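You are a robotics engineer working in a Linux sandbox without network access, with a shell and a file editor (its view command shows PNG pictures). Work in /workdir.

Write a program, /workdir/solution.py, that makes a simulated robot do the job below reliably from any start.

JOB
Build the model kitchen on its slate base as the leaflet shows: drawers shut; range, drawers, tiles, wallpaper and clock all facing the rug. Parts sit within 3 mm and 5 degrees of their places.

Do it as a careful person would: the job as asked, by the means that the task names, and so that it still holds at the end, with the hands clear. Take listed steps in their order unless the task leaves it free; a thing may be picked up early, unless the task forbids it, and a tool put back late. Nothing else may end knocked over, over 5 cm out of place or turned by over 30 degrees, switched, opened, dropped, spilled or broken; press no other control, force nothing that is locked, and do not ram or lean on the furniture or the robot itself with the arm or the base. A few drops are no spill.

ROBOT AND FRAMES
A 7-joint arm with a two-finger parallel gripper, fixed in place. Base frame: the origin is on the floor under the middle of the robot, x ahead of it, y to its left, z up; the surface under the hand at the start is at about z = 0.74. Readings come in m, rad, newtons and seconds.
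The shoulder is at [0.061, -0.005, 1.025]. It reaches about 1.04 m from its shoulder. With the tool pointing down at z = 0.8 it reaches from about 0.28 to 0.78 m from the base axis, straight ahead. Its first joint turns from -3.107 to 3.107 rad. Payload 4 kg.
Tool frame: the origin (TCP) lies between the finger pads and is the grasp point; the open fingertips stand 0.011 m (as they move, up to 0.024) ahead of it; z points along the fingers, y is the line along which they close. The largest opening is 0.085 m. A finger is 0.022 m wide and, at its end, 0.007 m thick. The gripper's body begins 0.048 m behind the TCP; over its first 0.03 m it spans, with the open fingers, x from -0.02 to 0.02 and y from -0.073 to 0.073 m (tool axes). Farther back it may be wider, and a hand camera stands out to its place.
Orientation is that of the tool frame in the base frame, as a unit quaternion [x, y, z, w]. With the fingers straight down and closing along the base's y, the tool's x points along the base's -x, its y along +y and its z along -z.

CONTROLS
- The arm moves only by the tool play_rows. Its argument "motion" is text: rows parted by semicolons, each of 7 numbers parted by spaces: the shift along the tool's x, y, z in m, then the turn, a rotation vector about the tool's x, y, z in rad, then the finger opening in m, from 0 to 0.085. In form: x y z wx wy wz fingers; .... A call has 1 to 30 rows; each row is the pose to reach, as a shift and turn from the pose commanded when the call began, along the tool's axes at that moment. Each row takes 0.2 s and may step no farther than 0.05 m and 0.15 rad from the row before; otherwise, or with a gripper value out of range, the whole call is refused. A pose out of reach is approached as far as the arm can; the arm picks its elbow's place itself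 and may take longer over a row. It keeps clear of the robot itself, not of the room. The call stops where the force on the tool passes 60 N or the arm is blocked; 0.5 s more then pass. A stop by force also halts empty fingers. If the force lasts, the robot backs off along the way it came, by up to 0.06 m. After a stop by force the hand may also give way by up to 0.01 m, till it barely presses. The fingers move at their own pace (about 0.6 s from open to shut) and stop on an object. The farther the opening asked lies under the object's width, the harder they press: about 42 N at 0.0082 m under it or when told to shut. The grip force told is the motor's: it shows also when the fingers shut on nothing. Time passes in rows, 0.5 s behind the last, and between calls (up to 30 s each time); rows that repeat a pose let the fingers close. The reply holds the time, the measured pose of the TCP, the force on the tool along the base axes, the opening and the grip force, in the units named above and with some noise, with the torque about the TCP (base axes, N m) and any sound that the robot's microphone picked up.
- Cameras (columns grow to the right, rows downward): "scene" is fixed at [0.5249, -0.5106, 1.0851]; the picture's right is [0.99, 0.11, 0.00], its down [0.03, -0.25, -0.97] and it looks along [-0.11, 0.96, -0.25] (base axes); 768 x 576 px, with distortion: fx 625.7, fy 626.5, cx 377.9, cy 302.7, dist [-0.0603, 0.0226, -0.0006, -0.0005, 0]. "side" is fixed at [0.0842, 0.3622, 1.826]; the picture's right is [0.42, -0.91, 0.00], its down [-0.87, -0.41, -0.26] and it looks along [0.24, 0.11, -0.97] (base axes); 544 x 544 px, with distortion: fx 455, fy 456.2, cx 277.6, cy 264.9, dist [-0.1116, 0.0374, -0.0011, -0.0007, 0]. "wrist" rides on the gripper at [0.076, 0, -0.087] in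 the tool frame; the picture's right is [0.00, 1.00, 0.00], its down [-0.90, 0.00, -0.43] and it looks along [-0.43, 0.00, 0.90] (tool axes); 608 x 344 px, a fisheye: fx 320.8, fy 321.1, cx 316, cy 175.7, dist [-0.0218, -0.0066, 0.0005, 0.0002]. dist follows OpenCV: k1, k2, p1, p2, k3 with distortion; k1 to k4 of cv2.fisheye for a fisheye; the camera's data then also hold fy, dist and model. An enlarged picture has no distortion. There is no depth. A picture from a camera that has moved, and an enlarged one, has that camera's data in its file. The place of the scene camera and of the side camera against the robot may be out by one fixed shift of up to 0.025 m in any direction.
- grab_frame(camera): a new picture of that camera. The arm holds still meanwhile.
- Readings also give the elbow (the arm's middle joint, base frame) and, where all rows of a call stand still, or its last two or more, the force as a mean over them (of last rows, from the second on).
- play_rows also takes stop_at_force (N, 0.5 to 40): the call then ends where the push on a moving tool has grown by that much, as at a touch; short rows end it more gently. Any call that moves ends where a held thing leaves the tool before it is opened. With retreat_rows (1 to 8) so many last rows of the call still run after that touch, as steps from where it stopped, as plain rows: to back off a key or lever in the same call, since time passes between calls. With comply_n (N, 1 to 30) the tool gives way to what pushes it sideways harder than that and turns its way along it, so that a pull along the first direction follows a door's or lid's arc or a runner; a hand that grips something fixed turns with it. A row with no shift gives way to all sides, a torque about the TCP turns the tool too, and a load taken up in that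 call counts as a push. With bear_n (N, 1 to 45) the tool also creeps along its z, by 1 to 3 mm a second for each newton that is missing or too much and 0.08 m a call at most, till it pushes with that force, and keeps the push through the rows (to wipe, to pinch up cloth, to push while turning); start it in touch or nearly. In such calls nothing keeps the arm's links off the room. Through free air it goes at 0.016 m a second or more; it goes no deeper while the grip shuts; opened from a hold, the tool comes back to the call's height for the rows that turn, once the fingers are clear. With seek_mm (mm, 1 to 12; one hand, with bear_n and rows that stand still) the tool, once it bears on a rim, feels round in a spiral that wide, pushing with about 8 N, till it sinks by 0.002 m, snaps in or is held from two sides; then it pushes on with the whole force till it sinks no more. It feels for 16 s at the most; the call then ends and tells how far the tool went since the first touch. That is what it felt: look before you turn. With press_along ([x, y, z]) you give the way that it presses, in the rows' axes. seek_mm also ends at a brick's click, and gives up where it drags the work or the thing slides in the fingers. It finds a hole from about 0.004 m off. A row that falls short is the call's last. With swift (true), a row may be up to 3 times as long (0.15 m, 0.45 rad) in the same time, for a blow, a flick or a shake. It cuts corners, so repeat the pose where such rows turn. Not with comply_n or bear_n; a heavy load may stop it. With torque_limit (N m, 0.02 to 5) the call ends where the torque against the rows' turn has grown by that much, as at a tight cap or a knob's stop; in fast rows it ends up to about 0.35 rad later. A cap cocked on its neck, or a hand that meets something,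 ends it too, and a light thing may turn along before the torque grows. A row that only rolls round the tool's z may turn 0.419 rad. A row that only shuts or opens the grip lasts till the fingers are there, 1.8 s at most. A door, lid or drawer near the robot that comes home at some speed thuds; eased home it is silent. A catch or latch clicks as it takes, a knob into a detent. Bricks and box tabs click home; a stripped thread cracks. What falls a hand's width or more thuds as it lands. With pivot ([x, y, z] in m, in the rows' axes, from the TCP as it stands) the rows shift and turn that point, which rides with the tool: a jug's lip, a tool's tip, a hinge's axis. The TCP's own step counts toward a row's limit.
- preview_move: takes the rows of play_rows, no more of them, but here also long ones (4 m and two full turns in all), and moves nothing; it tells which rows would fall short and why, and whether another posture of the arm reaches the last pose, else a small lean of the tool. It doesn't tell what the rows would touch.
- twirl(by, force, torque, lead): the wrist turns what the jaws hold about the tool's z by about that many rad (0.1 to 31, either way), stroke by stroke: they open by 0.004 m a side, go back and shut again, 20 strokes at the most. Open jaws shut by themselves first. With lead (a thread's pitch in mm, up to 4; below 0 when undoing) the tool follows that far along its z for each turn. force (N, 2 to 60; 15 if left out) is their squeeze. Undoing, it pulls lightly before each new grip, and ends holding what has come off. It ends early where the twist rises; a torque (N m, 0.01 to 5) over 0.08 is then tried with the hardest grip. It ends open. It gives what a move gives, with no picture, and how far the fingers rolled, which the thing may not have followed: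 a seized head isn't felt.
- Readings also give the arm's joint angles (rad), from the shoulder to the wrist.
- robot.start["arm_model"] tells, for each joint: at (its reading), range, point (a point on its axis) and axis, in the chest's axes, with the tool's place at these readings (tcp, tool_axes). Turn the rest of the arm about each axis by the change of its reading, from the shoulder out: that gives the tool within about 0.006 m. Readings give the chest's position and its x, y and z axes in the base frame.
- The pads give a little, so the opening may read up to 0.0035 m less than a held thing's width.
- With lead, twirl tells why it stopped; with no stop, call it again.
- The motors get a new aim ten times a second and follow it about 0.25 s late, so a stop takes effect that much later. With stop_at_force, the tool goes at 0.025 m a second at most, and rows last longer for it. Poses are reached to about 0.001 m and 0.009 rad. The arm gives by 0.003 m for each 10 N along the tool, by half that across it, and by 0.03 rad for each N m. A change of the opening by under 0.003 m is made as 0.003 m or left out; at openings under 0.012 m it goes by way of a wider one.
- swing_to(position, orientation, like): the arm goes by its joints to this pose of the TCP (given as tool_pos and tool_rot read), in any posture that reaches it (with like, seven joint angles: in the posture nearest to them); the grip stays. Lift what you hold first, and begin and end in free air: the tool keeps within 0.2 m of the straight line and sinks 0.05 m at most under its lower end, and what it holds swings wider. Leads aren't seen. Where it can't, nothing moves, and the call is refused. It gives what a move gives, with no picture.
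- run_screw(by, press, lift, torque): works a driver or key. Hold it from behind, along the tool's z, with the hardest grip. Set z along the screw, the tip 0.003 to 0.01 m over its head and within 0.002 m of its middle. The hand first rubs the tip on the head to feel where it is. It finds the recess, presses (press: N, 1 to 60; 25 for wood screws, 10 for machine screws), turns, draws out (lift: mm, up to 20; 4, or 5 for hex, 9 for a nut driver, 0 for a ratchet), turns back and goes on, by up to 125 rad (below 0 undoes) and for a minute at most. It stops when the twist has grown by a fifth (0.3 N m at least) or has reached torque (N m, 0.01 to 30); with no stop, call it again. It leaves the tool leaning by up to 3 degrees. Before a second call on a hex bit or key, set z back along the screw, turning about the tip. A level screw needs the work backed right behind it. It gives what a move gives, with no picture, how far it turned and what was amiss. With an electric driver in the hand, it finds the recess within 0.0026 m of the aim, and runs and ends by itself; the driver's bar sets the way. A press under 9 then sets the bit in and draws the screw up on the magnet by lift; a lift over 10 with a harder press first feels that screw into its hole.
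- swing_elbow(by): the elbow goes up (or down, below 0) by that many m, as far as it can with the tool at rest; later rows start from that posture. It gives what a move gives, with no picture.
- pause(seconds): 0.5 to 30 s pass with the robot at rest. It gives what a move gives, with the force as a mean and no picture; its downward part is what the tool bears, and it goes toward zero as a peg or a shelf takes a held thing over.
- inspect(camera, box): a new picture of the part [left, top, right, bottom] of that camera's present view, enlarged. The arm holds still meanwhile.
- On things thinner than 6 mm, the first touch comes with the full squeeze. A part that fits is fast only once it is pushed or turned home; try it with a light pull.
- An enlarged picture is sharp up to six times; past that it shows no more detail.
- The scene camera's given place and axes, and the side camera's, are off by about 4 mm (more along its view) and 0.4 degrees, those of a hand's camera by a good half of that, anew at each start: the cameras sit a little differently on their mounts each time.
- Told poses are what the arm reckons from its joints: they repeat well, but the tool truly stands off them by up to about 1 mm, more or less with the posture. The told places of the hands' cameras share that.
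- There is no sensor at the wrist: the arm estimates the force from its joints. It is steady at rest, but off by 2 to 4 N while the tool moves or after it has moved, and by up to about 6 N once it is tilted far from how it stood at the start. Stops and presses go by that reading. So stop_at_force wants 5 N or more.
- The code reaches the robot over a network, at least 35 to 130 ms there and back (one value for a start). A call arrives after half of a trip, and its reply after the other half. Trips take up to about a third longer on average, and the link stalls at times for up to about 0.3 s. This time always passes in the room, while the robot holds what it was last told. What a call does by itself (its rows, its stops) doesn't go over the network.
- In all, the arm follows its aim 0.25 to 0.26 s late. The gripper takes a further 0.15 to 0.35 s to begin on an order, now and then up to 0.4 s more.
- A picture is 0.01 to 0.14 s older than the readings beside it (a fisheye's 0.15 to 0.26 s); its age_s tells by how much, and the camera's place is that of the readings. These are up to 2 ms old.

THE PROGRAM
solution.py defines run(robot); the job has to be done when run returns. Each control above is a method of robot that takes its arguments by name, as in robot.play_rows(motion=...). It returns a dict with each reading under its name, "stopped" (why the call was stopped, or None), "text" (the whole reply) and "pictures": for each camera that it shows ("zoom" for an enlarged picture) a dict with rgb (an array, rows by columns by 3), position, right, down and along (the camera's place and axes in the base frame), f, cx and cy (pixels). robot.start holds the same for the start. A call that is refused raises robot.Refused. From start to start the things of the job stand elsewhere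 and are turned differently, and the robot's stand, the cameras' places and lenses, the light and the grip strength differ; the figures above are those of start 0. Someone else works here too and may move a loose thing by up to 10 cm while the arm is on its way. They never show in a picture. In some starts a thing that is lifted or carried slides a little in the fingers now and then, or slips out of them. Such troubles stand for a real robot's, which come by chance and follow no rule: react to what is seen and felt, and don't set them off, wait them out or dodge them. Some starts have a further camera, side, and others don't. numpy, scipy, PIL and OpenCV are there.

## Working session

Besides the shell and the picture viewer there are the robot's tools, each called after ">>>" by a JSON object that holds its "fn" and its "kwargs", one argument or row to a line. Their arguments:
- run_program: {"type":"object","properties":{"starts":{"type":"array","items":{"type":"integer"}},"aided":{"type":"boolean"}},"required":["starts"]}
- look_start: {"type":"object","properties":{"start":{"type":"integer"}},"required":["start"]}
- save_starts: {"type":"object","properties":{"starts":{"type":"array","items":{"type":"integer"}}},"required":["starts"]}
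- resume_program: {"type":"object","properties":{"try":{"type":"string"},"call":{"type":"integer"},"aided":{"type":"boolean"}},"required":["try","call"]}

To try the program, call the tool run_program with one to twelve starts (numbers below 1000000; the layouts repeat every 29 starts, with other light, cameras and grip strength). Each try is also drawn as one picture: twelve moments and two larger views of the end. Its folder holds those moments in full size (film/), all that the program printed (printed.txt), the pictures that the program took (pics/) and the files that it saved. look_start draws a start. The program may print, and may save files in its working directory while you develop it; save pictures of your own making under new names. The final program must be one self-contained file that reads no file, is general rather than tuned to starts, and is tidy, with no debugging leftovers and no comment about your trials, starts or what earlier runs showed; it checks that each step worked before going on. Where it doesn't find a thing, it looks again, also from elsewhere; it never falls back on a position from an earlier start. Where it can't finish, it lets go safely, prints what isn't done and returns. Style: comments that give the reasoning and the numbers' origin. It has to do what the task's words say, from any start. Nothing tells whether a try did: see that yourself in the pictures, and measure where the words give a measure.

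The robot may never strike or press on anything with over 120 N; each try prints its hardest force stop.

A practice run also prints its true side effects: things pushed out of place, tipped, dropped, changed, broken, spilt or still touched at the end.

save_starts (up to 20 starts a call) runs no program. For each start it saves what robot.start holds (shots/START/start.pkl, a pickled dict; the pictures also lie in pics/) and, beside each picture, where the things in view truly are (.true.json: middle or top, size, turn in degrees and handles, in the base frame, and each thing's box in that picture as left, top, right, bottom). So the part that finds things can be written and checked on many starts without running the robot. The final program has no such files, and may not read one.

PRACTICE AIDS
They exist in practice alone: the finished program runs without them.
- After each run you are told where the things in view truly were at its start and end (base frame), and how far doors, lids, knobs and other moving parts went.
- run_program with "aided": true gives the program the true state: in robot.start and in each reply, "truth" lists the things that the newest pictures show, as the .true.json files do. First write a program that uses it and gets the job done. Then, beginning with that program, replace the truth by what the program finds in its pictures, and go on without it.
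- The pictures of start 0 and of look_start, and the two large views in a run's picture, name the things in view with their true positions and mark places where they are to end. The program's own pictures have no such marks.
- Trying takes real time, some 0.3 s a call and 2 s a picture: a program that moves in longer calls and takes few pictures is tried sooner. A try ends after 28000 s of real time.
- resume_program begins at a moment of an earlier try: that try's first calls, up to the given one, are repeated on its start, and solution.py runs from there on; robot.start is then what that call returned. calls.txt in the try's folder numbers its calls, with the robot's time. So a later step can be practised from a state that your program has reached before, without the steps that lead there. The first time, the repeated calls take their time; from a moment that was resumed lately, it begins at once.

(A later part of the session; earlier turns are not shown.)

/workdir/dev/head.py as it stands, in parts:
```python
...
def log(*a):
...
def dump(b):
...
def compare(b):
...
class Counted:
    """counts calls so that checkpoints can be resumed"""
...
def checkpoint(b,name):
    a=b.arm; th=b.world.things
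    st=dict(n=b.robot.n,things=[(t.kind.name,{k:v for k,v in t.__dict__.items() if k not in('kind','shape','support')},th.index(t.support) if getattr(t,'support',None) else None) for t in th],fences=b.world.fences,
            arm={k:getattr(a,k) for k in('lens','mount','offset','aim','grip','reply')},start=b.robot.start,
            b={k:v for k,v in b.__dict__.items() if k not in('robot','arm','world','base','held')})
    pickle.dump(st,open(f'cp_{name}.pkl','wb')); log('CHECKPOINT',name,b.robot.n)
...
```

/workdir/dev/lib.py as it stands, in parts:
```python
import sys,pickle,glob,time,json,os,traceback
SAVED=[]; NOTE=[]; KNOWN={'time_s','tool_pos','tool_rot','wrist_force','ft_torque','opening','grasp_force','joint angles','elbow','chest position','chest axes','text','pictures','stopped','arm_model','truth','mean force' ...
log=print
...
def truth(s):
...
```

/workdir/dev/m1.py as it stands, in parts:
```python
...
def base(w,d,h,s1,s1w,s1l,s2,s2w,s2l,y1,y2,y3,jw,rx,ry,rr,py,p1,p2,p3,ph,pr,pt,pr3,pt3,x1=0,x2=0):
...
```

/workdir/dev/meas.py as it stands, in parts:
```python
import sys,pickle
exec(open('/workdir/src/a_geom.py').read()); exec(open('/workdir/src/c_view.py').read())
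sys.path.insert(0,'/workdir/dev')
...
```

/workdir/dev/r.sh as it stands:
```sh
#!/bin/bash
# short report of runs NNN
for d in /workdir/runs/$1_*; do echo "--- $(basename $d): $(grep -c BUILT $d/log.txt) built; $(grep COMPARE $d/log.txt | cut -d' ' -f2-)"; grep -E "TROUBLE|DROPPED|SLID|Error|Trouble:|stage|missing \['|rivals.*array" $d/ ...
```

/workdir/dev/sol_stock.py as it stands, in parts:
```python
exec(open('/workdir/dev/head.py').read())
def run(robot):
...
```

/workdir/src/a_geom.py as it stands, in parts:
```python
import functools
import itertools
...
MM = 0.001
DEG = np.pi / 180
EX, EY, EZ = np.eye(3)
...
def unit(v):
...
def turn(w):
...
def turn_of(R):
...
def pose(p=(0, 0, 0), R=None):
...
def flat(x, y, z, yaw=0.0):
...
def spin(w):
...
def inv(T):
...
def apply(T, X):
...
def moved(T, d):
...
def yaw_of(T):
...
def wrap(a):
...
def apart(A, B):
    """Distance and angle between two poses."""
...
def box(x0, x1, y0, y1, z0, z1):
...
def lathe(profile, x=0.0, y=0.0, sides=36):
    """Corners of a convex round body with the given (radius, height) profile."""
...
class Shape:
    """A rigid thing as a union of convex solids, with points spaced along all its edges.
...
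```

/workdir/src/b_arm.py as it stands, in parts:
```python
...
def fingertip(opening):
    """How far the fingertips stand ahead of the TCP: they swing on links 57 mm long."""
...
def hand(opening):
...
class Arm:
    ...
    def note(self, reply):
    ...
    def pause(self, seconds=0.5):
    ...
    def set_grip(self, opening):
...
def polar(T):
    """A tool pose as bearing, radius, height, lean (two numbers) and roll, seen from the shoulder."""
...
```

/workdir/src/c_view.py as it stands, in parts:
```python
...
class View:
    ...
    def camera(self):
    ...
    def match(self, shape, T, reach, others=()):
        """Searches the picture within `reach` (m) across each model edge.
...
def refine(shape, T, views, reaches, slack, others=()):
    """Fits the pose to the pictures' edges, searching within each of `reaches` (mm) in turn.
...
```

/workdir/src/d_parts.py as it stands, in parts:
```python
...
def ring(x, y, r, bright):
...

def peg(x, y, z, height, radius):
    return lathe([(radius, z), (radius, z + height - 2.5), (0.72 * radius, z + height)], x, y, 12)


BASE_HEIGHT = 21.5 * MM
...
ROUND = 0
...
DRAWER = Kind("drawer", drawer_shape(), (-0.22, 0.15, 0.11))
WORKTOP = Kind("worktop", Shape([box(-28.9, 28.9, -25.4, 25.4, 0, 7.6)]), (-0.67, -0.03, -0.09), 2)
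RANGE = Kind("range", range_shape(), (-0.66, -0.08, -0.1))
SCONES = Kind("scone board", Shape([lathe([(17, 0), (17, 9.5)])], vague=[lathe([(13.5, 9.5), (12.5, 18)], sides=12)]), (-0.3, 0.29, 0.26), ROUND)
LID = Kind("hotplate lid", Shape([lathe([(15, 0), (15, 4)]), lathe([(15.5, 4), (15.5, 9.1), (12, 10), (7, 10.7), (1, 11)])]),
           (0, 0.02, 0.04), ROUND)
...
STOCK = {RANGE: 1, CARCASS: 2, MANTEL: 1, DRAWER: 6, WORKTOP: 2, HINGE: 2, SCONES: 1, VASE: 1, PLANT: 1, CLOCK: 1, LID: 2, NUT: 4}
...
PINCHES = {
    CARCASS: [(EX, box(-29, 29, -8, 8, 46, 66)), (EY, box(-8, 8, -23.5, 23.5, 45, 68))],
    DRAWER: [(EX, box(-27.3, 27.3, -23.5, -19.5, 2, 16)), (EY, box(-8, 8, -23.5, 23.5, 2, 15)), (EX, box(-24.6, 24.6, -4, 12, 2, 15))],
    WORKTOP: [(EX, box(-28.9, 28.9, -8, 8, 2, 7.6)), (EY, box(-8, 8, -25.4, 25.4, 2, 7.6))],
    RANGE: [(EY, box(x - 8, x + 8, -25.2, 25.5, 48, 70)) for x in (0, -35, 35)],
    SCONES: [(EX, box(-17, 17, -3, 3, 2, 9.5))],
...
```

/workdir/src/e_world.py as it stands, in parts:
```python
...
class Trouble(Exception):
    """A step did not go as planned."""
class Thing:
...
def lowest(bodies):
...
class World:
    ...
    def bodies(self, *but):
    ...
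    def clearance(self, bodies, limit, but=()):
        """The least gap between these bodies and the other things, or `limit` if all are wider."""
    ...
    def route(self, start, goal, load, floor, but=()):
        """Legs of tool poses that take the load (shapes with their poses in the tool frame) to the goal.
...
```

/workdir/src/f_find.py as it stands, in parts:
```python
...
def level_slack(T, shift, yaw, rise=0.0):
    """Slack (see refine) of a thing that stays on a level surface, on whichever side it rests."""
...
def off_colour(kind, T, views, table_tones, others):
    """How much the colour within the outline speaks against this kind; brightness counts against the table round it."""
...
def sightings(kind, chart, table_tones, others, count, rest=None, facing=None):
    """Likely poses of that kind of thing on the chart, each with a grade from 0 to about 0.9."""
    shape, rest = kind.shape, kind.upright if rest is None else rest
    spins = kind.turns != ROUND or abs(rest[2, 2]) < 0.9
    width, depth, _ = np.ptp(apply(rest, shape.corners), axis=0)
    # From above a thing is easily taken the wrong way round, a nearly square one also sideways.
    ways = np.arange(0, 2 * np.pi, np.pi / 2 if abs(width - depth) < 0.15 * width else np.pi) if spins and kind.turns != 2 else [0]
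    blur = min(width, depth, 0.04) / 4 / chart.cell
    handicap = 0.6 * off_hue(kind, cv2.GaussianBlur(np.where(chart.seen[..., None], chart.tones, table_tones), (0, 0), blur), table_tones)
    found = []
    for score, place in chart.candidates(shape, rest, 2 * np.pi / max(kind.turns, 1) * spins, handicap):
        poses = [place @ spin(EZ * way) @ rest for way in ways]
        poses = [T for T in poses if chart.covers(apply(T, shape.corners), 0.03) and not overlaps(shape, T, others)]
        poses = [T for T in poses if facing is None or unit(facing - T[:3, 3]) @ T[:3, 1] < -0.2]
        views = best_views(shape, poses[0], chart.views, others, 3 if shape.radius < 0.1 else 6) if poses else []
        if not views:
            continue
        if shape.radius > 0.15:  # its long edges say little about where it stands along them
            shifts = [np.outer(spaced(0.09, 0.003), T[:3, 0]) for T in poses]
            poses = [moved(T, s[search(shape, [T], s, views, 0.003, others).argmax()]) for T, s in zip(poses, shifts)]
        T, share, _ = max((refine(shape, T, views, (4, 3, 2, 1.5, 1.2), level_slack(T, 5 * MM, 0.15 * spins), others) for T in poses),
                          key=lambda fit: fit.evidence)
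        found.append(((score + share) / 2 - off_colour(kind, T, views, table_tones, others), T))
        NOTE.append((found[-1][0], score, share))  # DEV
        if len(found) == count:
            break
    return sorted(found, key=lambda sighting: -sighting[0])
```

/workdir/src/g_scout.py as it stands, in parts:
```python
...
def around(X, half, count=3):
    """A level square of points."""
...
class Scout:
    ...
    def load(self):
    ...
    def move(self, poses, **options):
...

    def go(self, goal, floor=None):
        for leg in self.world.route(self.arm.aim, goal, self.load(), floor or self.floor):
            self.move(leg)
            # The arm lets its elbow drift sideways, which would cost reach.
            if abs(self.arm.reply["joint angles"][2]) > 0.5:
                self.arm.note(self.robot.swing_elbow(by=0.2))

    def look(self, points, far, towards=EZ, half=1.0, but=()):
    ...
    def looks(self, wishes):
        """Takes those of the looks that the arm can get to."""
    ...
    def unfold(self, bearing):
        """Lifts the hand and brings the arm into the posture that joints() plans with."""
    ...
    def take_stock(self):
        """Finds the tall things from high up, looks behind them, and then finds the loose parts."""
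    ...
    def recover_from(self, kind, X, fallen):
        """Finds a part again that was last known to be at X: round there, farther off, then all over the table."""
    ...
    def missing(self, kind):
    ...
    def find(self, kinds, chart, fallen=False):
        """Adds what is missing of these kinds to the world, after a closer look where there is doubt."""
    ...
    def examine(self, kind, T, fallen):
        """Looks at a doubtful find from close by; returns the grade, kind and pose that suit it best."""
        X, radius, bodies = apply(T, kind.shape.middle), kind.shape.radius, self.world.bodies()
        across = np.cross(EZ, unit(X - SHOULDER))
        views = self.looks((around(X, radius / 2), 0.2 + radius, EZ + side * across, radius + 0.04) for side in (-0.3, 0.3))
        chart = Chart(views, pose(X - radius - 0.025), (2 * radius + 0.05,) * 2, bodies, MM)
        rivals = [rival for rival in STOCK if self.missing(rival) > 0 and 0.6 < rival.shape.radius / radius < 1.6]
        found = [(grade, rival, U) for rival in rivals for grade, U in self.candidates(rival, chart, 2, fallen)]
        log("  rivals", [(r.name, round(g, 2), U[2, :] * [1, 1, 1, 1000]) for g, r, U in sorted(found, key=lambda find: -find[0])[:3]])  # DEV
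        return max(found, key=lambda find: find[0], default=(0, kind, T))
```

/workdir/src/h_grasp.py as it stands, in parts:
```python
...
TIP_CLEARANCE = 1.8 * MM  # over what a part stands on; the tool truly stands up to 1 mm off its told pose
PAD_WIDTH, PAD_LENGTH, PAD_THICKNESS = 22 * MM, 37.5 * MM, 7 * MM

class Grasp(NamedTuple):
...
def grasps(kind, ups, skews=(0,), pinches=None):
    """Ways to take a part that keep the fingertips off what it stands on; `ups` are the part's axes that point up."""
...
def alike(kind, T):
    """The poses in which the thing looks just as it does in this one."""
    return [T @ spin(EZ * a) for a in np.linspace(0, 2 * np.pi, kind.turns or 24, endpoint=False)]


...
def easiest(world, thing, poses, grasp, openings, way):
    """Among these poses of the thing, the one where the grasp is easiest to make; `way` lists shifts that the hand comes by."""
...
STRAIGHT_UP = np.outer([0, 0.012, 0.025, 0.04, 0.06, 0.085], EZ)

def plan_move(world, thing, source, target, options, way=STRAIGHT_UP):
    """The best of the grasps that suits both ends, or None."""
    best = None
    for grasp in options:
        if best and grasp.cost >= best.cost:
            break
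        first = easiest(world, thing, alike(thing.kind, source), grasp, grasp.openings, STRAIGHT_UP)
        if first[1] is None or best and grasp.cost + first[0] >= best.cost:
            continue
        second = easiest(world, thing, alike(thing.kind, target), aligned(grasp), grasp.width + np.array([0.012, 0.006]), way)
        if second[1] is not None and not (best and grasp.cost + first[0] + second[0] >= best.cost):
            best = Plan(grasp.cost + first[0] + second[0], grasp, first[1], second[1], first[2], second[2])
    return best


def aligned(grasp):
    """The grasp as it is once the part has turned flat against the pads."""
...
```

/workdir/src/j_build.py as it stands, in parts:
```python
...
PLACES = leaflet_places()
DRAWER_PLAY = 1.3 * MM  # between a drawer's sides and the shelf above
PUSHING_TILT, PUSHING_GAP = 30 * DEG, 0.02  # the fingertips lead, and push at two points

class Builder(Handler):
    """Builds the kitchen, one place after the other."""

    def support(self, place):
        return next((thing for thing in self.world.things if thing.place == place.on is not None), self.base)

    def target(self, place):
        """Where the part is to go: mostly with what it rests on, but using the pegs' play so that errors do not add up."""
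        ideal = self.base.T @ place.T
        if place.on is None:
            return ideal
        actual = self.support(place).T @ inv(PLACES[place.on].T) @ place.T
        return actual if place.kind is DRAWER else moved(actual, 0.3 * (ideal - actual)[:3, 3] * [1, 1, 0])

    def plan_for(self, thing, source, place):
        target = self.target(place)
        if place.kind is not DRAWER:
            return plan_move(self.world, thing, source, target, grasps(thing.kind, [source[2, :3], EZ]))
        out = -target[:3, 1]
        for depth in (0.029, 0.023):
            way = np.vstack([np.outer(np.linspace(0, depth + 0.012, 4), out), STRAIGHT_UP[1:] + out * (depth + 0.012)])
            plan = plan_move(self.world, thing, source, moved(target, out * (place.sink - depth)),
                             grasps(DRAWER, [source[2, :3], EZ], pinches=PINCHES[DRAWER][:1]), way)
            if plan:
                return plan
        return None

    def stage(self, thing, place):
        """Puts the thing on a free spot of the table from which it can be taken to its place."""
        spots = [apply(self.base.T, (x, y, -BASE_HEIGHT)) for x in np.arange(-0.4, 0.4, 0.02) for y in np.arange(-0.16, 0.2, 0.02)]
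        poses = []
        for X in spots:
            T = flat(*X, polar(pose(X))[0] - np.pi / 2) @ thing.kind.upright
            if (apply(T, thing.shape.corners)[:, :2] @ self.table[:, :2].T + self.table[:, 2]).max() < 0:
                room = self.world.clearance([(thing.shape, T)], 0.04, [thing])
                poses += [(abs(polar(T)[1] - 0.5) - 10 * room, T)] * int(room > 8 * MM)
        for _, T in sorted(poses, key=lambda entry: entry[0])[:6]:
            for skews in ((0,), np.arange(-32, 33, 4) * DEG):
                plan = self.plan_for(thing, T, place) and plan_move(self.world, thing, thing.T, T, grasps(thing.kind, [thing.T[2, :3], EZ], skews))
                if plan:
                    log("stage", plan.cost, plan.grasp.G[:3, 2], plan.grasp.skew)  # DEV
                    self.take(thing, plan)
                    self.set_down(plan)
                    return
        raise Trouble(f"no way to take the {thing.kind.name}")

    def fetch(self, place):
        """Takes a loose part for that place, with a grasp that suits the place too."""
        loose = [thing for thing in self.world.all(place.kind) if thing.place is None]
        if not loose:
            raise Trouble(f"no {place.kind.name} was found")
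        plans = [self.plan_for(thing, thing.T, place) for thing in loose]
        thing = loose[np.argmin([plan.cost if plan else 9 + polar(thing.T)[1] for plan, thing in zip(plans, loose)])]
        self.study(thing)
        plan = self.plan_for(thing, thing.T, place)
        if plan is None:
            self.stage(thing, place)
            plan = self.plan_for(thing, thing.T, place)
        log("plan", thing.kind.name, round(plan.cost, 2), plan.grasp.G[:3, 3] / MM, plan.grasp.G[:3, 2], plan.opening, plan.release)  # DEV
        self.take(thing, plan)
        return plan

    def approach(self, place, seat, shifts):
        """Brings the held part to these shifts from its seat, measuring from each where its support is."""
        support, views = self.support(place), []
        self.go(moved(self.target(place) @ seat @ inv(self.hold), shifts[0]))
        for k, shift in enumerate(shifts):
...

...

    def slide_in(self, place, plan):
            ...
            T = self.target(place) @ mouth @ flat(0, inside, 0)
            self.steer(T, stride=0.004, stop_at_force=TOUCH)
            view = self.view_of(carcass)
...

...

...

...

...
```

```bash
cd /workdir && cat > dev/t.py <<'E'
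exec(open('/workdir/dev/lib.py').read())
for s in range(29):
    th=truth(s); w=[t for t in th if 'wall' in t['name']][0]; W=flat(*w['centre'],w['yaw']*DEG); out=[]
    for t in th:
        X=apply(inv(W),t['centre']); r=polar(pose(t['centre']))[1]
        if t is not w and (X[1]>0 and abs(X[0])<0.2 or r>0.79): out.append(f"{t['name'][6:12]} x{X[0]/MM:.0f} y{X[1]/MM:.0f} r{r:.2f} a{wrap(t['yaw']*DEG-polar(pose(t['centre']))[0]+np.pi/2)/DEG:.0f}")
    print(s,len(th),f"wall r{polar(W)[1]:.2f}",' | '.join(out))
E
python3 dev/t.py 2>&1 | tail -30
```

```text
0 16 wall r0.85 tile p x0 y-44 r0.81 a-6
1 16 wall r0.64 range x-18 y131 r0.77 a-2
2 16 wall r0.71 unit c x45 y103 r0.80 a38
3 16 wall r0.79 
4 16 wall r0.76 unit c x17 y76 r0.83 a-87 | drawer x625 y-34 r0.80 a-166
5 16 wall r0.72 range x-31 y126 r0.85 a-6
6 16 wall r0.84 tile p x-1 y-45 r0.79 a-11
7 16 wall r0.74 hotpla x60 y94 r0.80 a-176
8 16 wall r0.81 
9 16 wall r0.78 range x31 y99 r0.86 a-168
10 16 wall r0.64 unit c x70 y159 r0.75 a174
11 16 wall r0.82 
12 16 wall r0.74 drawer x689 y-29 r0.82 a174
13 16 wall r0.75 unit c x31 y109 r0.84 a-21
14 16 wall r0.81 unit c x-123 y-146 r0.80 a-121
15 16 wall r0.62 range x-20 y134 r0.75 a-160
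16 16 wall r0.85 tile p x-1 y-45 r0.81 a-28
17 16 wall r0.79 
18 16 wall r0.81 
19 16 wall r0.70 hotpla x8 y87 r0.78 a-14
20 16 wall r0.68 hotpla x-108 y93 r0.81 a51 | unit c x69 y140 r0.78 a-177
21 16 wall r0.81 hotpla x-194 y-112 r0.81 a23
22 16 wall r0.82 
23 16 wall r0.65 unit c x97 y137 r0.79 a-103
24 16 wall r0.65 unit c x6 y134 r0.78 a-157 | drawer x572 y78 r0.79 a123
25 16 wall r0.79 
26 16 wall r0.75 hotpla x137 y117 r0.82 a-25
27 16 wall r0.76 unit c x43 y117 r0.85 a-178
28 16 wall r0.87 tile p x1 y-45 r0.82 a-17
```

```bash
cd /workdir
cat > src/i_hand.py <<'E'


# ---------------------------------------------------------------- taking and setting down

SQUEEZE = 9 * MM  # under a part's width; gives the hardest grip
TOUCH = 8.0  # N; the estimate of the force wanders by 4 N while the arm moves
SEEN = 0.5  # share of its edges that must show of a thing; chance gives up to 0.45
CLOSE_FIT = (2.5, 2, 1.5, 1, 0.8, 0.8)


class Lost(Trouble):
    """A thing is not where it was thought to be."""

    def __init__(self, thing, how, fallen=False):
        super().__init__(f"the {thing.kind.name} {how}")
        self.thing, self.fallen = thing, fallen


def traced(shape, T, view, others):
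    """A copy of the shape with just those edges that this picture shows, exactly where it shows them.

    Fitted to a later picture, it tells how the thing has moved free of the model's own errors.
    """
    i, _, normal, offset, weight, _ = view.match(shape, T, 0.8 * MM, others)
    trace = copy.copy(shape)
    trace.p, trace.sharp, trace.planes = shape.p.copy(), np.zeros(len(shape.p), bool), []
    trace.p[i] += (normal * offset[:, None]) @ T[:3, :3]
    trace.sharp[i] = weight > 0.3
    return trace


def pad_slack(hold, shift, twist):
    """Slack (see refine) of a held thing, which can only slide and turn between the pads."""
    axis = np.abs(hold[1, :3])
    return np.r_[shift * np.sqrt(np.maximum(1 - axis ** 2, 0)) + 0.2 * MM * axis, twist * axis + 0.002]


class Handler(Scout):
    """Takes things, carries them and sets them down, checking each step with the wrist camera."""

    def __init__(self, robot):
        super().__init__(robot)
        self.trace = None  # the held thing's edges as they were last seen
        self.way_back = []  # the poses by which the hand came in among the things

    def picture(self, X, half):
        view = self.arm.picture(X, half)
        if self.held:
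            view.blockers.append((self.held.shape, view.tool @ self.hold))
        return view

    def view_of(self, thing, margin=0.012):
        return self.picture(thing.centre, min(thing.shape.radius + margin, 0.12))

    def fit(self, thing, views, T=None, rise=0.7 * MM, reaches=CLOSE_FIT):
        T = thing.T if T is None else T
        spins = thing.kind.turns != ROUND or abs(T[2, 2]) < 0.9
        fit = refine(thing.shape, T, views, reaches, level_slack(T, 3 * MM, 0.06 * spins, rise), self.world.bodies(thing))
        log(f"  fit#{len(SAVED) - 1} {thing.kind.name} {fit.share:.2f} {fit.length / MM:.0f}", (fit.T[:3, 3] - T[:3, 3]) / MM, f"{yaw_of(fit.T @ inv(T)) / DEG:.1f}")  # DEV
        SAVED[-1].setdefault("fits", []).append((thing.kind.name, fit.T))  # DEV
        return fit

    def study(self, thing):
        """Measures a loose thing and its neighbours from two sides, which also tells its front from its back."""
        shape, front = thing.shape, -thing.T[:3, 1] if thing.kind.turns == 1 else np.cross(EZ, unit(thing.centre - SHOULDER))
        self.arm.tag = "study"  # DEV
        views = self.looks((around(thing.centre, shape.radius / 2), 0.17 + shape.radius, EZ + side * front, shape.radius + 0.04, [thing])
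                           for side in (0.6, -0.6))
        poses = [thing.T] + [thing.T @ pose(shape.middle, turn(thing.T[2, :3] * np.pi)) @ pose(-shape.middle)] * (thing.kind.turns == 1)
        fit = max((self.fit(thing, views, T, 0, (4, 3) + CLOSE_FIT) for T in poses), key=lambda fit: fit.evidence)
        if fit.share < SEEN:
            raise Lost(thing, "has been moved")
        thing.T = fit.T
        for other in self.world.things:
            if other is not thing and other.kind in STOCK and other.place is None and np.linalg.norm(other.centre - thing.centre) < 0.11:
                fit = self.fit(other, views, rise=0)
                if fit.share > 0.65 and fit.length > 5 * other.shape.radius:
                    other.T = fit.T

    def enter(self, T, **options):
        """A straight move in among the things, noted so that it can be undone."""
        self.way_back.append(self.arm.aim)
        self.move([T], **options)

    def back_out(self):
        while self.way_back:
            self.move([self.way_back.pop()], stride=0.02)

    def reach_for(self, thing, plan):
        """Brings the open fingers round the thing, looking at it again from each step on the way."""
        G, thing.T, views = plan.grasp.G, plan.source, []
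        self.arm.tag = "take"  # DEV
        self.arm.grip = plan.opening
        self.go(moved(thing.T @ G, STRAIGHT_UP[-1]))
        above = apply(thing.T, thing.shape.corners)[:, 2].max() + 8 * MM - lowest([(hand(plan.opening), thing.T @ G)])
        for height in (min(above, 0.055), 0, None):
            views.append(self.view_of(thing))
            last = self.fit(thing, views[-1:], rise=0)
            if last.share < SEEN or apart(last.T, thing.T)[0] > 3 * MM:
                raise Lost(thing, "has been moved")
            thing.T = self.fit(thing, views).T
            if height is not None:
                self.enter(moved(thing.T @ G, EZ * height), **({} if height else {"stop_at_force": TOUCH}))

    def take(self, thing, plan):
        grasp = plan.grasp
        self.reach_for(thing, plan)
        self.arm.set_grip(grasp.width - SQUEEZE)
        view = self.view_of(thing)
        log("  gripped", round(self.arm.opening / MM, 1), grasp.width / MM, self.arm.reply["grasp_force"], self.arm.force)  # DEV
        if abs(self.arm.opening - grasp.width) > 3.5 * MM:
            raise Lost(thing, "is not in the fingers", True)
        if grasp.skew:
            hold = self.seek_hold(thing.shape, view, inv(aligned(grasp).G), (-8, -4, 0, 4), self.world.bodies(thing)).T
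        else:  # it still stands on the table, which fixes its height and tilt
            fit = self.fit(thing, [view], rise=0)
            if fit.share < SEEN:
                raise Lost(thing, "has tipped in the fingers", True)
            hold = inv(view.tool) @ fit.T
        self.world.things.remove(thing)
        self.held, self.hold, self.way_back = thing, hold, []
        self.trace = traced(thing.shape, view.tool @ hold, view, self.world.bodies())
        self.move([moved(self.arm.aim, STRAIGHT_UP[-1])])

    def seek_hold(self, shape, view, hold, slides, others):
        """The best fit in the tool frame, after sliding by about one of `slides` (mm) and turning either way."""
        tries = [moved(spin(EY * twist * DEG) @ hold, EZ * slide * MM) for slide in slides for twist in (0, -5, 5, -10, 10)]
        fit = max((refine(shape, view.tool @ T, [view], (2, 1.5, 1, 0.6, 0.4, 0.4), pad_slack(hold, 2 * MM, 0.04), others) for T in tries),
                  key=lambda fit: fit.share)
        SAVED[-1].setdefault("fits", []).append((self.held.kind.name, fit.T)) if self.held else None  # DEV
        return fit._replace(T=inv(view.tool) @ fit.T)

    def check_hold(self):
        """Notices whether the held thing has slid in the fingers, and by how much."""
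        shape, others = self.held.shape, self.world.bodies()
        view = self.arm.picture(apply(self.arm.tool @ self.hold, shape.middle), min(shape.radius + 0.012, 0.12))
        if self.arm.opening < self.arm.grip + 3 * MM:
            raise Trouble(f"the {self.held.kind.name} has slipped out of the fingers")
        still = refine(self.trace, view.tool @ self.hold, [view], (0.4,), pad_slack(self.hold, 0.1 * MM, 0.001), others)
        log(f"  held#{len(SAVED) - 1} {still.share:.2f}")  # DEV
        if still.share < 0.6:
            slid = self.seek_hold(self.trace, view, self.hold, (0, 2.5, 5, 7.5, 10), others)
            if slid.share > still.share + 0.15:
                D = slid.T @ inv(self.hold)  # DEV
                log(f"SLID {slid.share:.2f}", D[:3, 3] / MM, turn_of(D) / DEG)  # DEV
                self.hold = slid.T

    def steer(self, T, **options):
        """Moves the held thing to that pose, counting from where it is measured to be."""
        now = self.arm.tool @ self.hold
        small = apart(now, T)[1] < 0.008  # the arm would leave out such a turn
        self.enter(moved(self.arm.aim, T[:3, 3] - now[:3, 3]) if small else T @ inv(self.hold), **options)

    def error(self, T):
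        """How far the held thing is from that pose."""
        return (self.arm.tool @ self.hold)[:3, 3] - T[:3, 3]

    def lower(self, T):
        """Lowers the held thing to that pose and returns by how much it stays above it."""
        self.steer(moved(T, EZ * -0.5 * MM), pressing=True, stride=0.005)
        self.arm.pause()
        log("  lowered", self.error(T) / MM, self.arm.force)  # DEV
        return self.error(T)[2]

    def release(self, opening):
        thing, self.held = self.held, None
        thing.T = self.arm.tool @ self.hold
        self.world.things.append(thing)
        self.arm.set_grip(opening)

    def withdraw(self, thing, T):
        """Lifts the open hand off the thing, and measures on the way how that has come to rest."""
        views, self.way_back = [], []
        for height in (0.035, 0.05):
            self.move([moved(self.arm.aim, EZ * height)])
            views.append(self.view_of(thing))
        fit = self.fit(thing, views, T, 2 * MM, (4, 3) + CLOSE_FIT)
        if fit.share < SEEN:
            raise Lost(thing, "did not stay where it was put", True)
        thing.T = fit.T

    def set_down(self, T, opening):
        thing = self.held
        self.arm.tag = "stage"  # DEV
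        self.go(moved(T @ inv(self.hold), STRAIGHT_UP[-1]))
        for height in (0.025, 0.006):
            self.check_hold()
            self.steer(moved(T, EZ * height))
        self.lower(T)
        self.release(opening)
        self.withdraw(thing, T)
        thing.T = moved(thing.T, EZ * (T[2, 3] - thing.T[2, 3]))

    def free_spots(self, thing, rest):
        """Places on the table with room for the thing, the roomiest and handiest first; its front faces the robot."""
        found = []
        for x, y in itertools.product(np.arange(-0.4, 0.4, 0.02), np.arange(-0.16, 0.2, 0.02)):
            X = apply(self.base.T, (x, y, -BASE_HEIGHT))
            T = flat(*X, polar(pose(X))[0] - np.pi / 2) @ rest
            if (apply(T, thing.shape.corners)[:, :2] @ self.table[:, :2].T + self.table[:, 2]).max() < 0:
                room = self.world.clearance([(thing.shape, T)], 0.04, [thing])
                if room > 8 * MM:
                    found.append((abs(polar(T)[1] - 0.52) + 0.2 * np.linalg.norm(X - thing.centre) - 10 * room, T))
        spots = []
        for _, T in sorted(found, key=lambda entry: entry[0]):
            if len(spots) < 5 and all(apart(T, other)[0] > 0.05 for other in spots):
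                spots.append(T)
        return spots

    def put_aside(self):
        """Sets the held thing down on the table, the right way up."""
        thing, G = self.held, inv(self.hold)
        thing.T = self.arm.tool @ self.hold
        grasp = Grasp(0, G, None, self.arm.opening, (), 0)
        rest = max(thing.kind.rests, key=lambda rest: rest[2, :3] @ thing.T[2, :3] + 0.5 * rest[2, 2])
        for spot in self.free_spots(thing, rest):
            poses = [pose(spot[:3, 3], turn(EZ * yaw) @ spot[:3, :3]) for yaw in np.arange(8) * np.pi / 4]
            poses = [T for T in poses if self.world.clearance([(thing.shape, T)], 0.01) > 5 * MM]
            _, T, opening = easiest(self.world, thing, poses, grasp, grasp.width + np.array([0.012, 0.006]), STRAIGHT_UP)
            if T is not None:
                return self.set_down(T, opening)
        raise Trouble(f"no room to set the {thing.kind.name} down")
E
python3 - <<'E'
def sub(p,a,b):
    s=open(p).read(); assert a in s,(p,a); open(p,'w').write(s.replace(a,b))
sub('src/a_geom.py','import functools','import copy\nimport functools')
p='src/j_build.py'; s=open(p).read()
s=s[:s.index('class Builder')]+'''class Builder(Handler):
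    """Builds the kitchen, one place after the other."""

    def part_at(self, number):
        return self.base if number is None else next((thing for thing in self.world.things if thing.place == number), None)

    def target(self, place):
        """Where the part is to go: with what it rests on, but using the pegs' play so that errors do not add up."""
        ideal = self.base.T @ place.T
        if place.on is None:
            return ideal
        actual = self.part_at(place.on).T @ inv(PLACES[place.on].T) @ place.T
        return moved(actual, np.clip((ideal - actual)[:3, 3] / 2, -PEG_PLAY, PEG_PLAY) * [1, 1, 0] * (place.kind is not DRAWER))

    def shift(self, thing, T):
        """Notes a new pose of a thing, and of all that is built on it."""
        for number, place in enumerate(PLACES):
            if self.part_at(number) and self.part_at(place.on) is thing:
                self.shift(self.part_at(number), T @ inv(thing.T) @ self.part_at(number).T)
        thing.T = T

    def plan_for(self, thing, source, place):
        target, ups = self.target(place), [source[2, :3], EZ]
        if place.kind is not DRAWER:
            return plan_move(self.world, thing, source, target, grasps(thing.kind, ups))
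        out = -target[:3, 1]
        for depth in (0.029, 0.023):  # the hand lets go of it half way in
            way = np.vstack([np.outer(np.linspace(0, depth + 0.012, 4), out), STRAIGHT_UP[1:] + out * (depth + 0.012)])
            plan = plan_move(self.world, thing, source, moved(target, out * (place.sink - depth)),
                             grasps(DRAWER, ups, pinches=PINCHES[DRAWER][:1]), way)
            if plan:
                return plan
        return None

    def plan_stage(self, thing, place):
        """A move to a free spot that leaves the thing as nearly upright as can be, and handy for the next move."""
        kind, up = thing.kind, thing.T[2, :3]

        def handy(T):
            if T[2, 2] > 0.9:
                return self.plan_for(thing, T, place)
            rests = [rest for rest in kind.rests if rest[2, 2] > T[2, 2] + 0.5]
            return any(feasible(self.world, thing, T, grasps(kind, [T[2, :3], rest[2, :3]])) for rest in rests)

        for skews in ((0,), SKEWS):
            for rest in [rest for rest in kind.rests if rest[2, 2] > up[2] - 0.3]:
                options = feasible(self.world, thing, thing.T, grasps(kind, [up, rest[2, :3]], skews))
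                spots = self.free_spots(thing, rest) if options else []
                for spot, yaw in itertools.product(spots, np.arange(1 if rest is kind.upright else 8) * np.pi / 4):
                    T = pose(spot[:3, 3], turn(EZ * yaw) @ spot[:3, :3])
                    plan = plan_move(self.world, thing, thing.T, T, options)
                    if plan and handy(plan.target):
                        return plan
        return None

    def fetch(self, place):
        """Takes a loose part for that place, with a grasp that suits the place too."""
        loose = [thing for thing in self.world.all(place.kind) if thing.place is None]
        if not loose:
            raise Lost(Thing(place.kind, self.base.T), "has not been found", True)
        plans = [self.plan_for(thing, thing.T, place) for thing in loose]
        thing = loose[np.argmin([plan.cost if plan else 9 + polar(thing.T)[1] for plan, thing in zip(plans, loose)])]
        self.study(thing)
        for _ in range(4):
            plan = self.plan_for(thing, thing.T, place)
            if plan:
                log("plan", thing.kind.name, round(plan.cost, 2), plan.grasp.G[:3, 3] / MM, plan.grasp.G[:3, 2], plan.opening, plan.release)  # DEV
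                self.take(thing, plan)
                return plan
            plan = self.plan_stage(thing, place)
            if not plan:
                break
            log("stage", round(plan.cost, 2), plan.grasp.G[:3, 2], plan.grasp.skew, plan.source[2, :3], plan.target[2, :3])  # DEV
            self.take(thing, plan)
            self.set_down(plan.target, plan.release)
        raise Trouble(f"no way to take the {thing.kind.name}")

    def approach(self, place, seat, shifts):
        """Brings the held part to these shifts from its seat, measuring from each where its support is."""
        support, views = self.part_at(place.on), []
        self.go(moved(self.target(place) @ seat @ inv(self.hold), shifts[0]))
        for k, shift in enumerate(shifts):
            if k:
                self.steer(moved(self.target(place) @ seat, shift))
            self.check_hold()
            X = support.centre if support.shape.radius < 0.06 else self.target(place)[:3, 3]
            views.append(self.picture(X, min(support.shape.radius + 0.012, 0.1)))
            fit = self.fit(support, views)
            if fit.share < SEEN:
                raise Lost(support, "is not in its place", True)
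            self.shift(support, fit.T)

    def seat(self, place, plan):
        thing, seat = self.held, inv(self.target(place)) @ plan.target
        self.arm.tag = "seat"  # DEV
        self.approach(place, seat, [STRAIGHT_UP[-1], EZ * 0.035, EZ * (place.sink + 5 * MM)])
        target = self.target(place) @ seat
        # The arm is soft, so a part that stands on its pegs is pressed with 15 N at most.
        if self.lower(target) > place.sink / 2:
            raise Trouble(f"the {thing.kind.name} missed its pegs")
        self.release(plan.release)
        self.withdraw(thing, target)
        thing.T = thing.T @ inv(seat)

    def slide_in(self, place, plan):
        drawer, carcass, out = self.held, self.part_at(place.on), -self.target(place)[:3, 1]
        depth = place.sink - apart(self.target(place), plan.target)[0]
        mouth = flat(0, -place.sink, DRAWER_PLAY / 2)
        self.arm.tag = "drawer"  # DEV
        self.approach(place, mouth, [out * 0.012 + STRAIGHT_UP[-1], out * 0.012 + EZ * 0.035, out * 0.005])
        # A carcass tips too easily for the arm to feel it, so the camera watches it after each short step.
        for inside in (0.003, 0.009, depth):
            T = self.target(place) @ mouth @ flat(0, inside, 0)
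            self.steer(T, stride=0.004, stop_at_force=TOUCH)
            fit = self.fit(carcass, [self.view_of(carcass)], rise=0)
            log("  inside", round(inside, 3), self.error(T) @ T[:3, :3] / MM, self.arm.force)  # DEV
            if fit.share < SEEN or apart(fit.T, carcass.T)[0] > 1.2 * MM or self.error(T) @ out > 1.5 * MM:
                raise Trouble("the drawer caught on the carcass")
        self.release(plan.release)
        self.way_back = []
        self.move([moved(self.arm.aim, out * 0.025)])
        self.push_shut(drawer, place)

    def push_shut(self, drawer, place):
        carcass, shut = self.part_at(place.on), self.target(place)
        out, z = -shut[:3, 1], turn(EX * PUSHING_TILT) @ -EZ
        R = shut[:3, :3] @ np.c_[np.cross(EX, z), EX, z]
        R = max((R, R @ turn(EZ * np.pi)), key=lambda R: R[:, 1] @ self.arm.aim[:3, 1])
        corner = fingertip(PUSHING_GAP) * R[:, 2] + PAD_WIDTH / 2 * R[:, 0] * np.sign(R[2, 0])
        front = np.array([0, DRAWER.shape.lo[1], DRAWER.shape.middle[2]])
        self.arm.grip = PUSHING_GAP
        self.move([pose(apply(drawer.T, front) + out * 0.012 - corner, R)])
        if self.fit(drawer, [self.view_of(carcass, 0.03)]).share < SEEN:
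            raise Lost(drawer, "has not stayed in the carcass", True)
        # The last 6 mm go by position: the base would slide at 6 N, before a stop could take effect.
        self.enter(pose(apply(shut, front) + out * 0.006 - corner, R), stride=0.005, stop_at_force=TOUCH)
        self.enter(pose(apply(shut, front) - out * 0.3 * MM - corner, R), stride=0.002, pressing=True)
        self.arm.pause()
        log("  pushed", apply(inv(shut), self.arm.tool[:3, 3] + corner) / MM - front / MM, self.arm.force)  # DEV
        drawer.T, views, self.way_back = shut, [], []
        for shift in (out * 0.015, out * 0.015 + EZ * 0.06):
            self.move([moved(self.arm.aim, shift)])
            views.append(self.view_of(carcass))
        self.shift(carcass, self.fit(carcass, views).T)
        drawer.T = self.fit(drawer, views).T

    def build(self, number):
        place = PLACES[number]
        log(f"=== {number} {place.kind.name}")  # DEV
        plan = self.fetch(place)
        thing = self.held
        (self.slide_in if place.kind is DRAWER else self.seat)(place, plan)
        thing.place = number
        D = inv(self.base.T @ place.T) @ thing.T
        log(f"BUILT {number} {place.kind.name}", D[:3, 3] / MM, round(yaw_of(D) / DEG, 1))  # DEV

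    def recover(self, trouble):
        """Gets the hand empty and clear again, and finds what has got away."""
        self.arm.tag = "recover"  # DEV
        self.arm.pause()
        if self.held and self.arm.opening < self.arm.grip + 3 * MM:
            trouble, self.held = Lost(self.held, "fell", True), None
            trouble.thing.T = self.arm.tool @ self.hold
            log("DROPPED", trouble.thing.kind.name, "at", apply(inv(self.base.T), trouble.thing.centre) / MM)  # DEV
        if not self.held and self.arm.opening > self.arm.grip + 3 * MM:
            self.arm.set_grip(self.arm.opening + 8 * MM)
        self.back_out()
        if self.held:
            self.put_aside()
        self.arm.grip = WIDE_OPEN if self.arm.aim[2, 3] > self.floor else self.arm.grip
        self.move([moved(self.arm.aim, EZ * max(self.floor + 0.03 - self.arm.aim[2, 3], 0))])
        self.arm.set_grip(WIDE_OPEN)
        if isinstance(trouble, Lost):
            if trouble.thing in self.world.things:
                self.world.things.remove(trouble.thing)
            self.recover_from(trouble.thing.kind, trouble.thing.centre, trouble.fallen)

    def complete(self, number):
        trouble = None
        for _ in range(6):
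            try:
                if trouble:
                    self.recover(trouble)
                return self.build(number)
            except Trouble as new:
                log("TROUBLE", new)  # DEV
                trouble = new
        raise Trouble("too many tries")
'''
s=s.replace('DRAWER_PLAY = 1.3 * MM','PEG_PLAY = 0.3 * MM  # the holes are 0.5 mm wider than the pegs on each side\nDRAWER_PLAY = 1.3 * MM')
open(p,'w').write(s)
sub('src/h_grasp.py','''def plan_move(''','''def feasible(world, thing, T, options):
    """The best few of the grasps that can be made on the thing at that pose."""
    good = (grasp for grasp in options if easiest(world, thing, alike(thing.kind, T), grasp, grasp.openings, STRAIGHT_UP)[1] is not None)
    return list(itertools.islice(good, 12))


def plan_move(''')
sub('src/h_grasp.py','''PAD_WIDTH, PAD_LENGTH''','''SKEWS = np.arange(-32, 33, 4) * DEG  # for things that the hand reaches only when it leans across the pads
PAD_WIDTH, PAD_LENGTH''')
sub('src/h_grasp.py','''    return [T @ spin(EZ * a) for a in np.linspace(0, 2 * np.pi, kind.turns or 24, endpoint=False)]''','''    return [T @ spin(EZ * a) for a in np.linspace(0, 2 * np.pi, (kind.turns or 24) if abs(T[2, 2]) > 0.9 else 1, endpoint=False)]''')
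sub('src/g_scout.py','''        for leg in self.world.route(self.arm.aim, goal, self.load(), floor or self.floor):
            self.move(leg)
            # The arm lets its elbow drift sideways, which would cost reach.
            if abs(self.arm.reply["joint angles"][2]) > 0.5:
                self.arm.note(self.robot.swing_elbow(by=0.2))
''','''        if np.abs(self.arm.reply["joint angles"][2]) > 1 or min(self.arm.reply["joint angles"][k] for k in (1, 3, 5)) < 0:
            log("UNFOLD", self.arm.reply["joint angles"])  # DEV
            self.unfold(polar(self.arm.aim)[0])
        way = sum(self.world.route(self.arm.aim, goal, self.load(), self.floor), [])
        for stretch in np.array_split(way, 1 + len(way) // 9):
            self.move(stretch)
            # The arm lets its elbow drift sideways, which would cost reach.
            if abs(self.arm.reply["joint angles"][2]) > 0.35:
                before = self.arm.reply["joint angles"][2]  # DEV
                self.arm.note(self.robot.swing_elbow(by=0.2))
                log("  elbow", before, self.arm.reply["joint angles"]) if abs(before) > 0.7 or abs(self.arm.reply["joint angles"][2]) > 0.3 else None  # DEV
''')
sub('src/g_scout.py','def go(self, goal, floor=None):','def go(self, goal):')
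sub('src/f_find.py','''        T, share, _ = max((refine(shape, T, views, (4, 3, 2, 1.5, 1.2), level_slack(T, 5 * MM, 0.15 * spins), others) for T in poses),
                          key=lambda fit: fit.evidence)
        found.append(((score + share) / 2 - off_colour(kind, T, views, table_tones, others), T))
        NOTE.append((found[-1][0], score, share))  # DEV
''','''        T, share, _ = max((refine(shape, T, views, (4, 3, 2, 1.5, 1.2), level_slack(T, 5 * MM, 0.15 * spins), others) for T in poses),
                          key=lambda fit: fit.evidence)
        found.append(((score + share) / 2 - off_colour(kind, T, views, table_tones, others), T))
''')
sub('src/g_scout.py','''        return max(found, key=lambda find: find[0], default=(0, kind, T))
''','''        grade, kind, T = max(found, key=lambda find: find[0], default=(0, kind, T))
        # Lying on another side it may have much the same outline; the finer edges within it decide.
        poses = [U for g, rival, U in found if rival is kind and g > grade - 0.15 and fallen]
        fits = [refine(kind.shape, U, views, (2, 1.2, 0.8, 0.6), level_slack(U, 2 * MM, 0.05), bodies) for U in poses]
        log("  sides", [(f.T[2, :3], round(f.share, 2), round(f.evidence / MM)) for f in fits]) if fits else None  # DEV
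        return grade, kind, max(fits, key=lambda fit: fit.evidence).T if fits else T
''')
sub('src/d_parts.py','''def peg(''','''def hole(x, r):
    """The dark mouth of a hole in the underside."""
    return [(p, q, -EZ) for p, q, _ in ring(x, 0, r, True)]


def peg(''')
sub('src/d_parts.py','Shape([box(-28.9, 28.9, -25.4, 25.4, 0, 7.6)])','Shape([box(-28.9, 28.9, -25.4, 25.4, 0, 7.6)], hole(-16, 3.5) + hole(16, 3.5))')
sub('src/d_parts.py','Shape([lathe([(17, 0), (17, 9.5)])], vague','Shape([lathe([(17, 0), (17, 9.5)])], hole(0, 3.7), vague')
sub('src/d_parts.py','(7, 10.7), (1, 11)])]),','(7, 10.7), (1, 11)])], hole(0, 3.7)),')
sub('dev/head.py',"if k not in('robot','arm','world','base','held')","if k not in('robot','arm','world','base','held','trace')")
E
sed -i 's/TROUBLE|DROPPED|SLID|Error/TROUBLE|DROPPED|SLID|UNFOLD|sides|Error/; s/TROUBLE\\|SLID/TROUBLE\\|UNFOLD\\|SLID/; s/|rivals.\*array//' dev/r.sh
cat > solution.py <<'E'
exec(open('/workdir/dev/head.py').read())
def run(robot):
    b=Builder(Counted(robot)); ROBOT.append(b)
    try:
        b.take_stock()
        compare(b); log('missing',[k.name for k in STOCK if b.missing(k)>0]); checkpoint(b,'stock'); del SAVED[:]
        for n in range(14):
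            b.complete(n); checkpoint(b,str(n))
    except Exception: log(traceback.format_exc())
    dump(b)
E
df -h /workdir | tail -1; du -sh runs
```

```text
/dev/vda        252G  4.4G   77G   6% /
2.9G	runs
```

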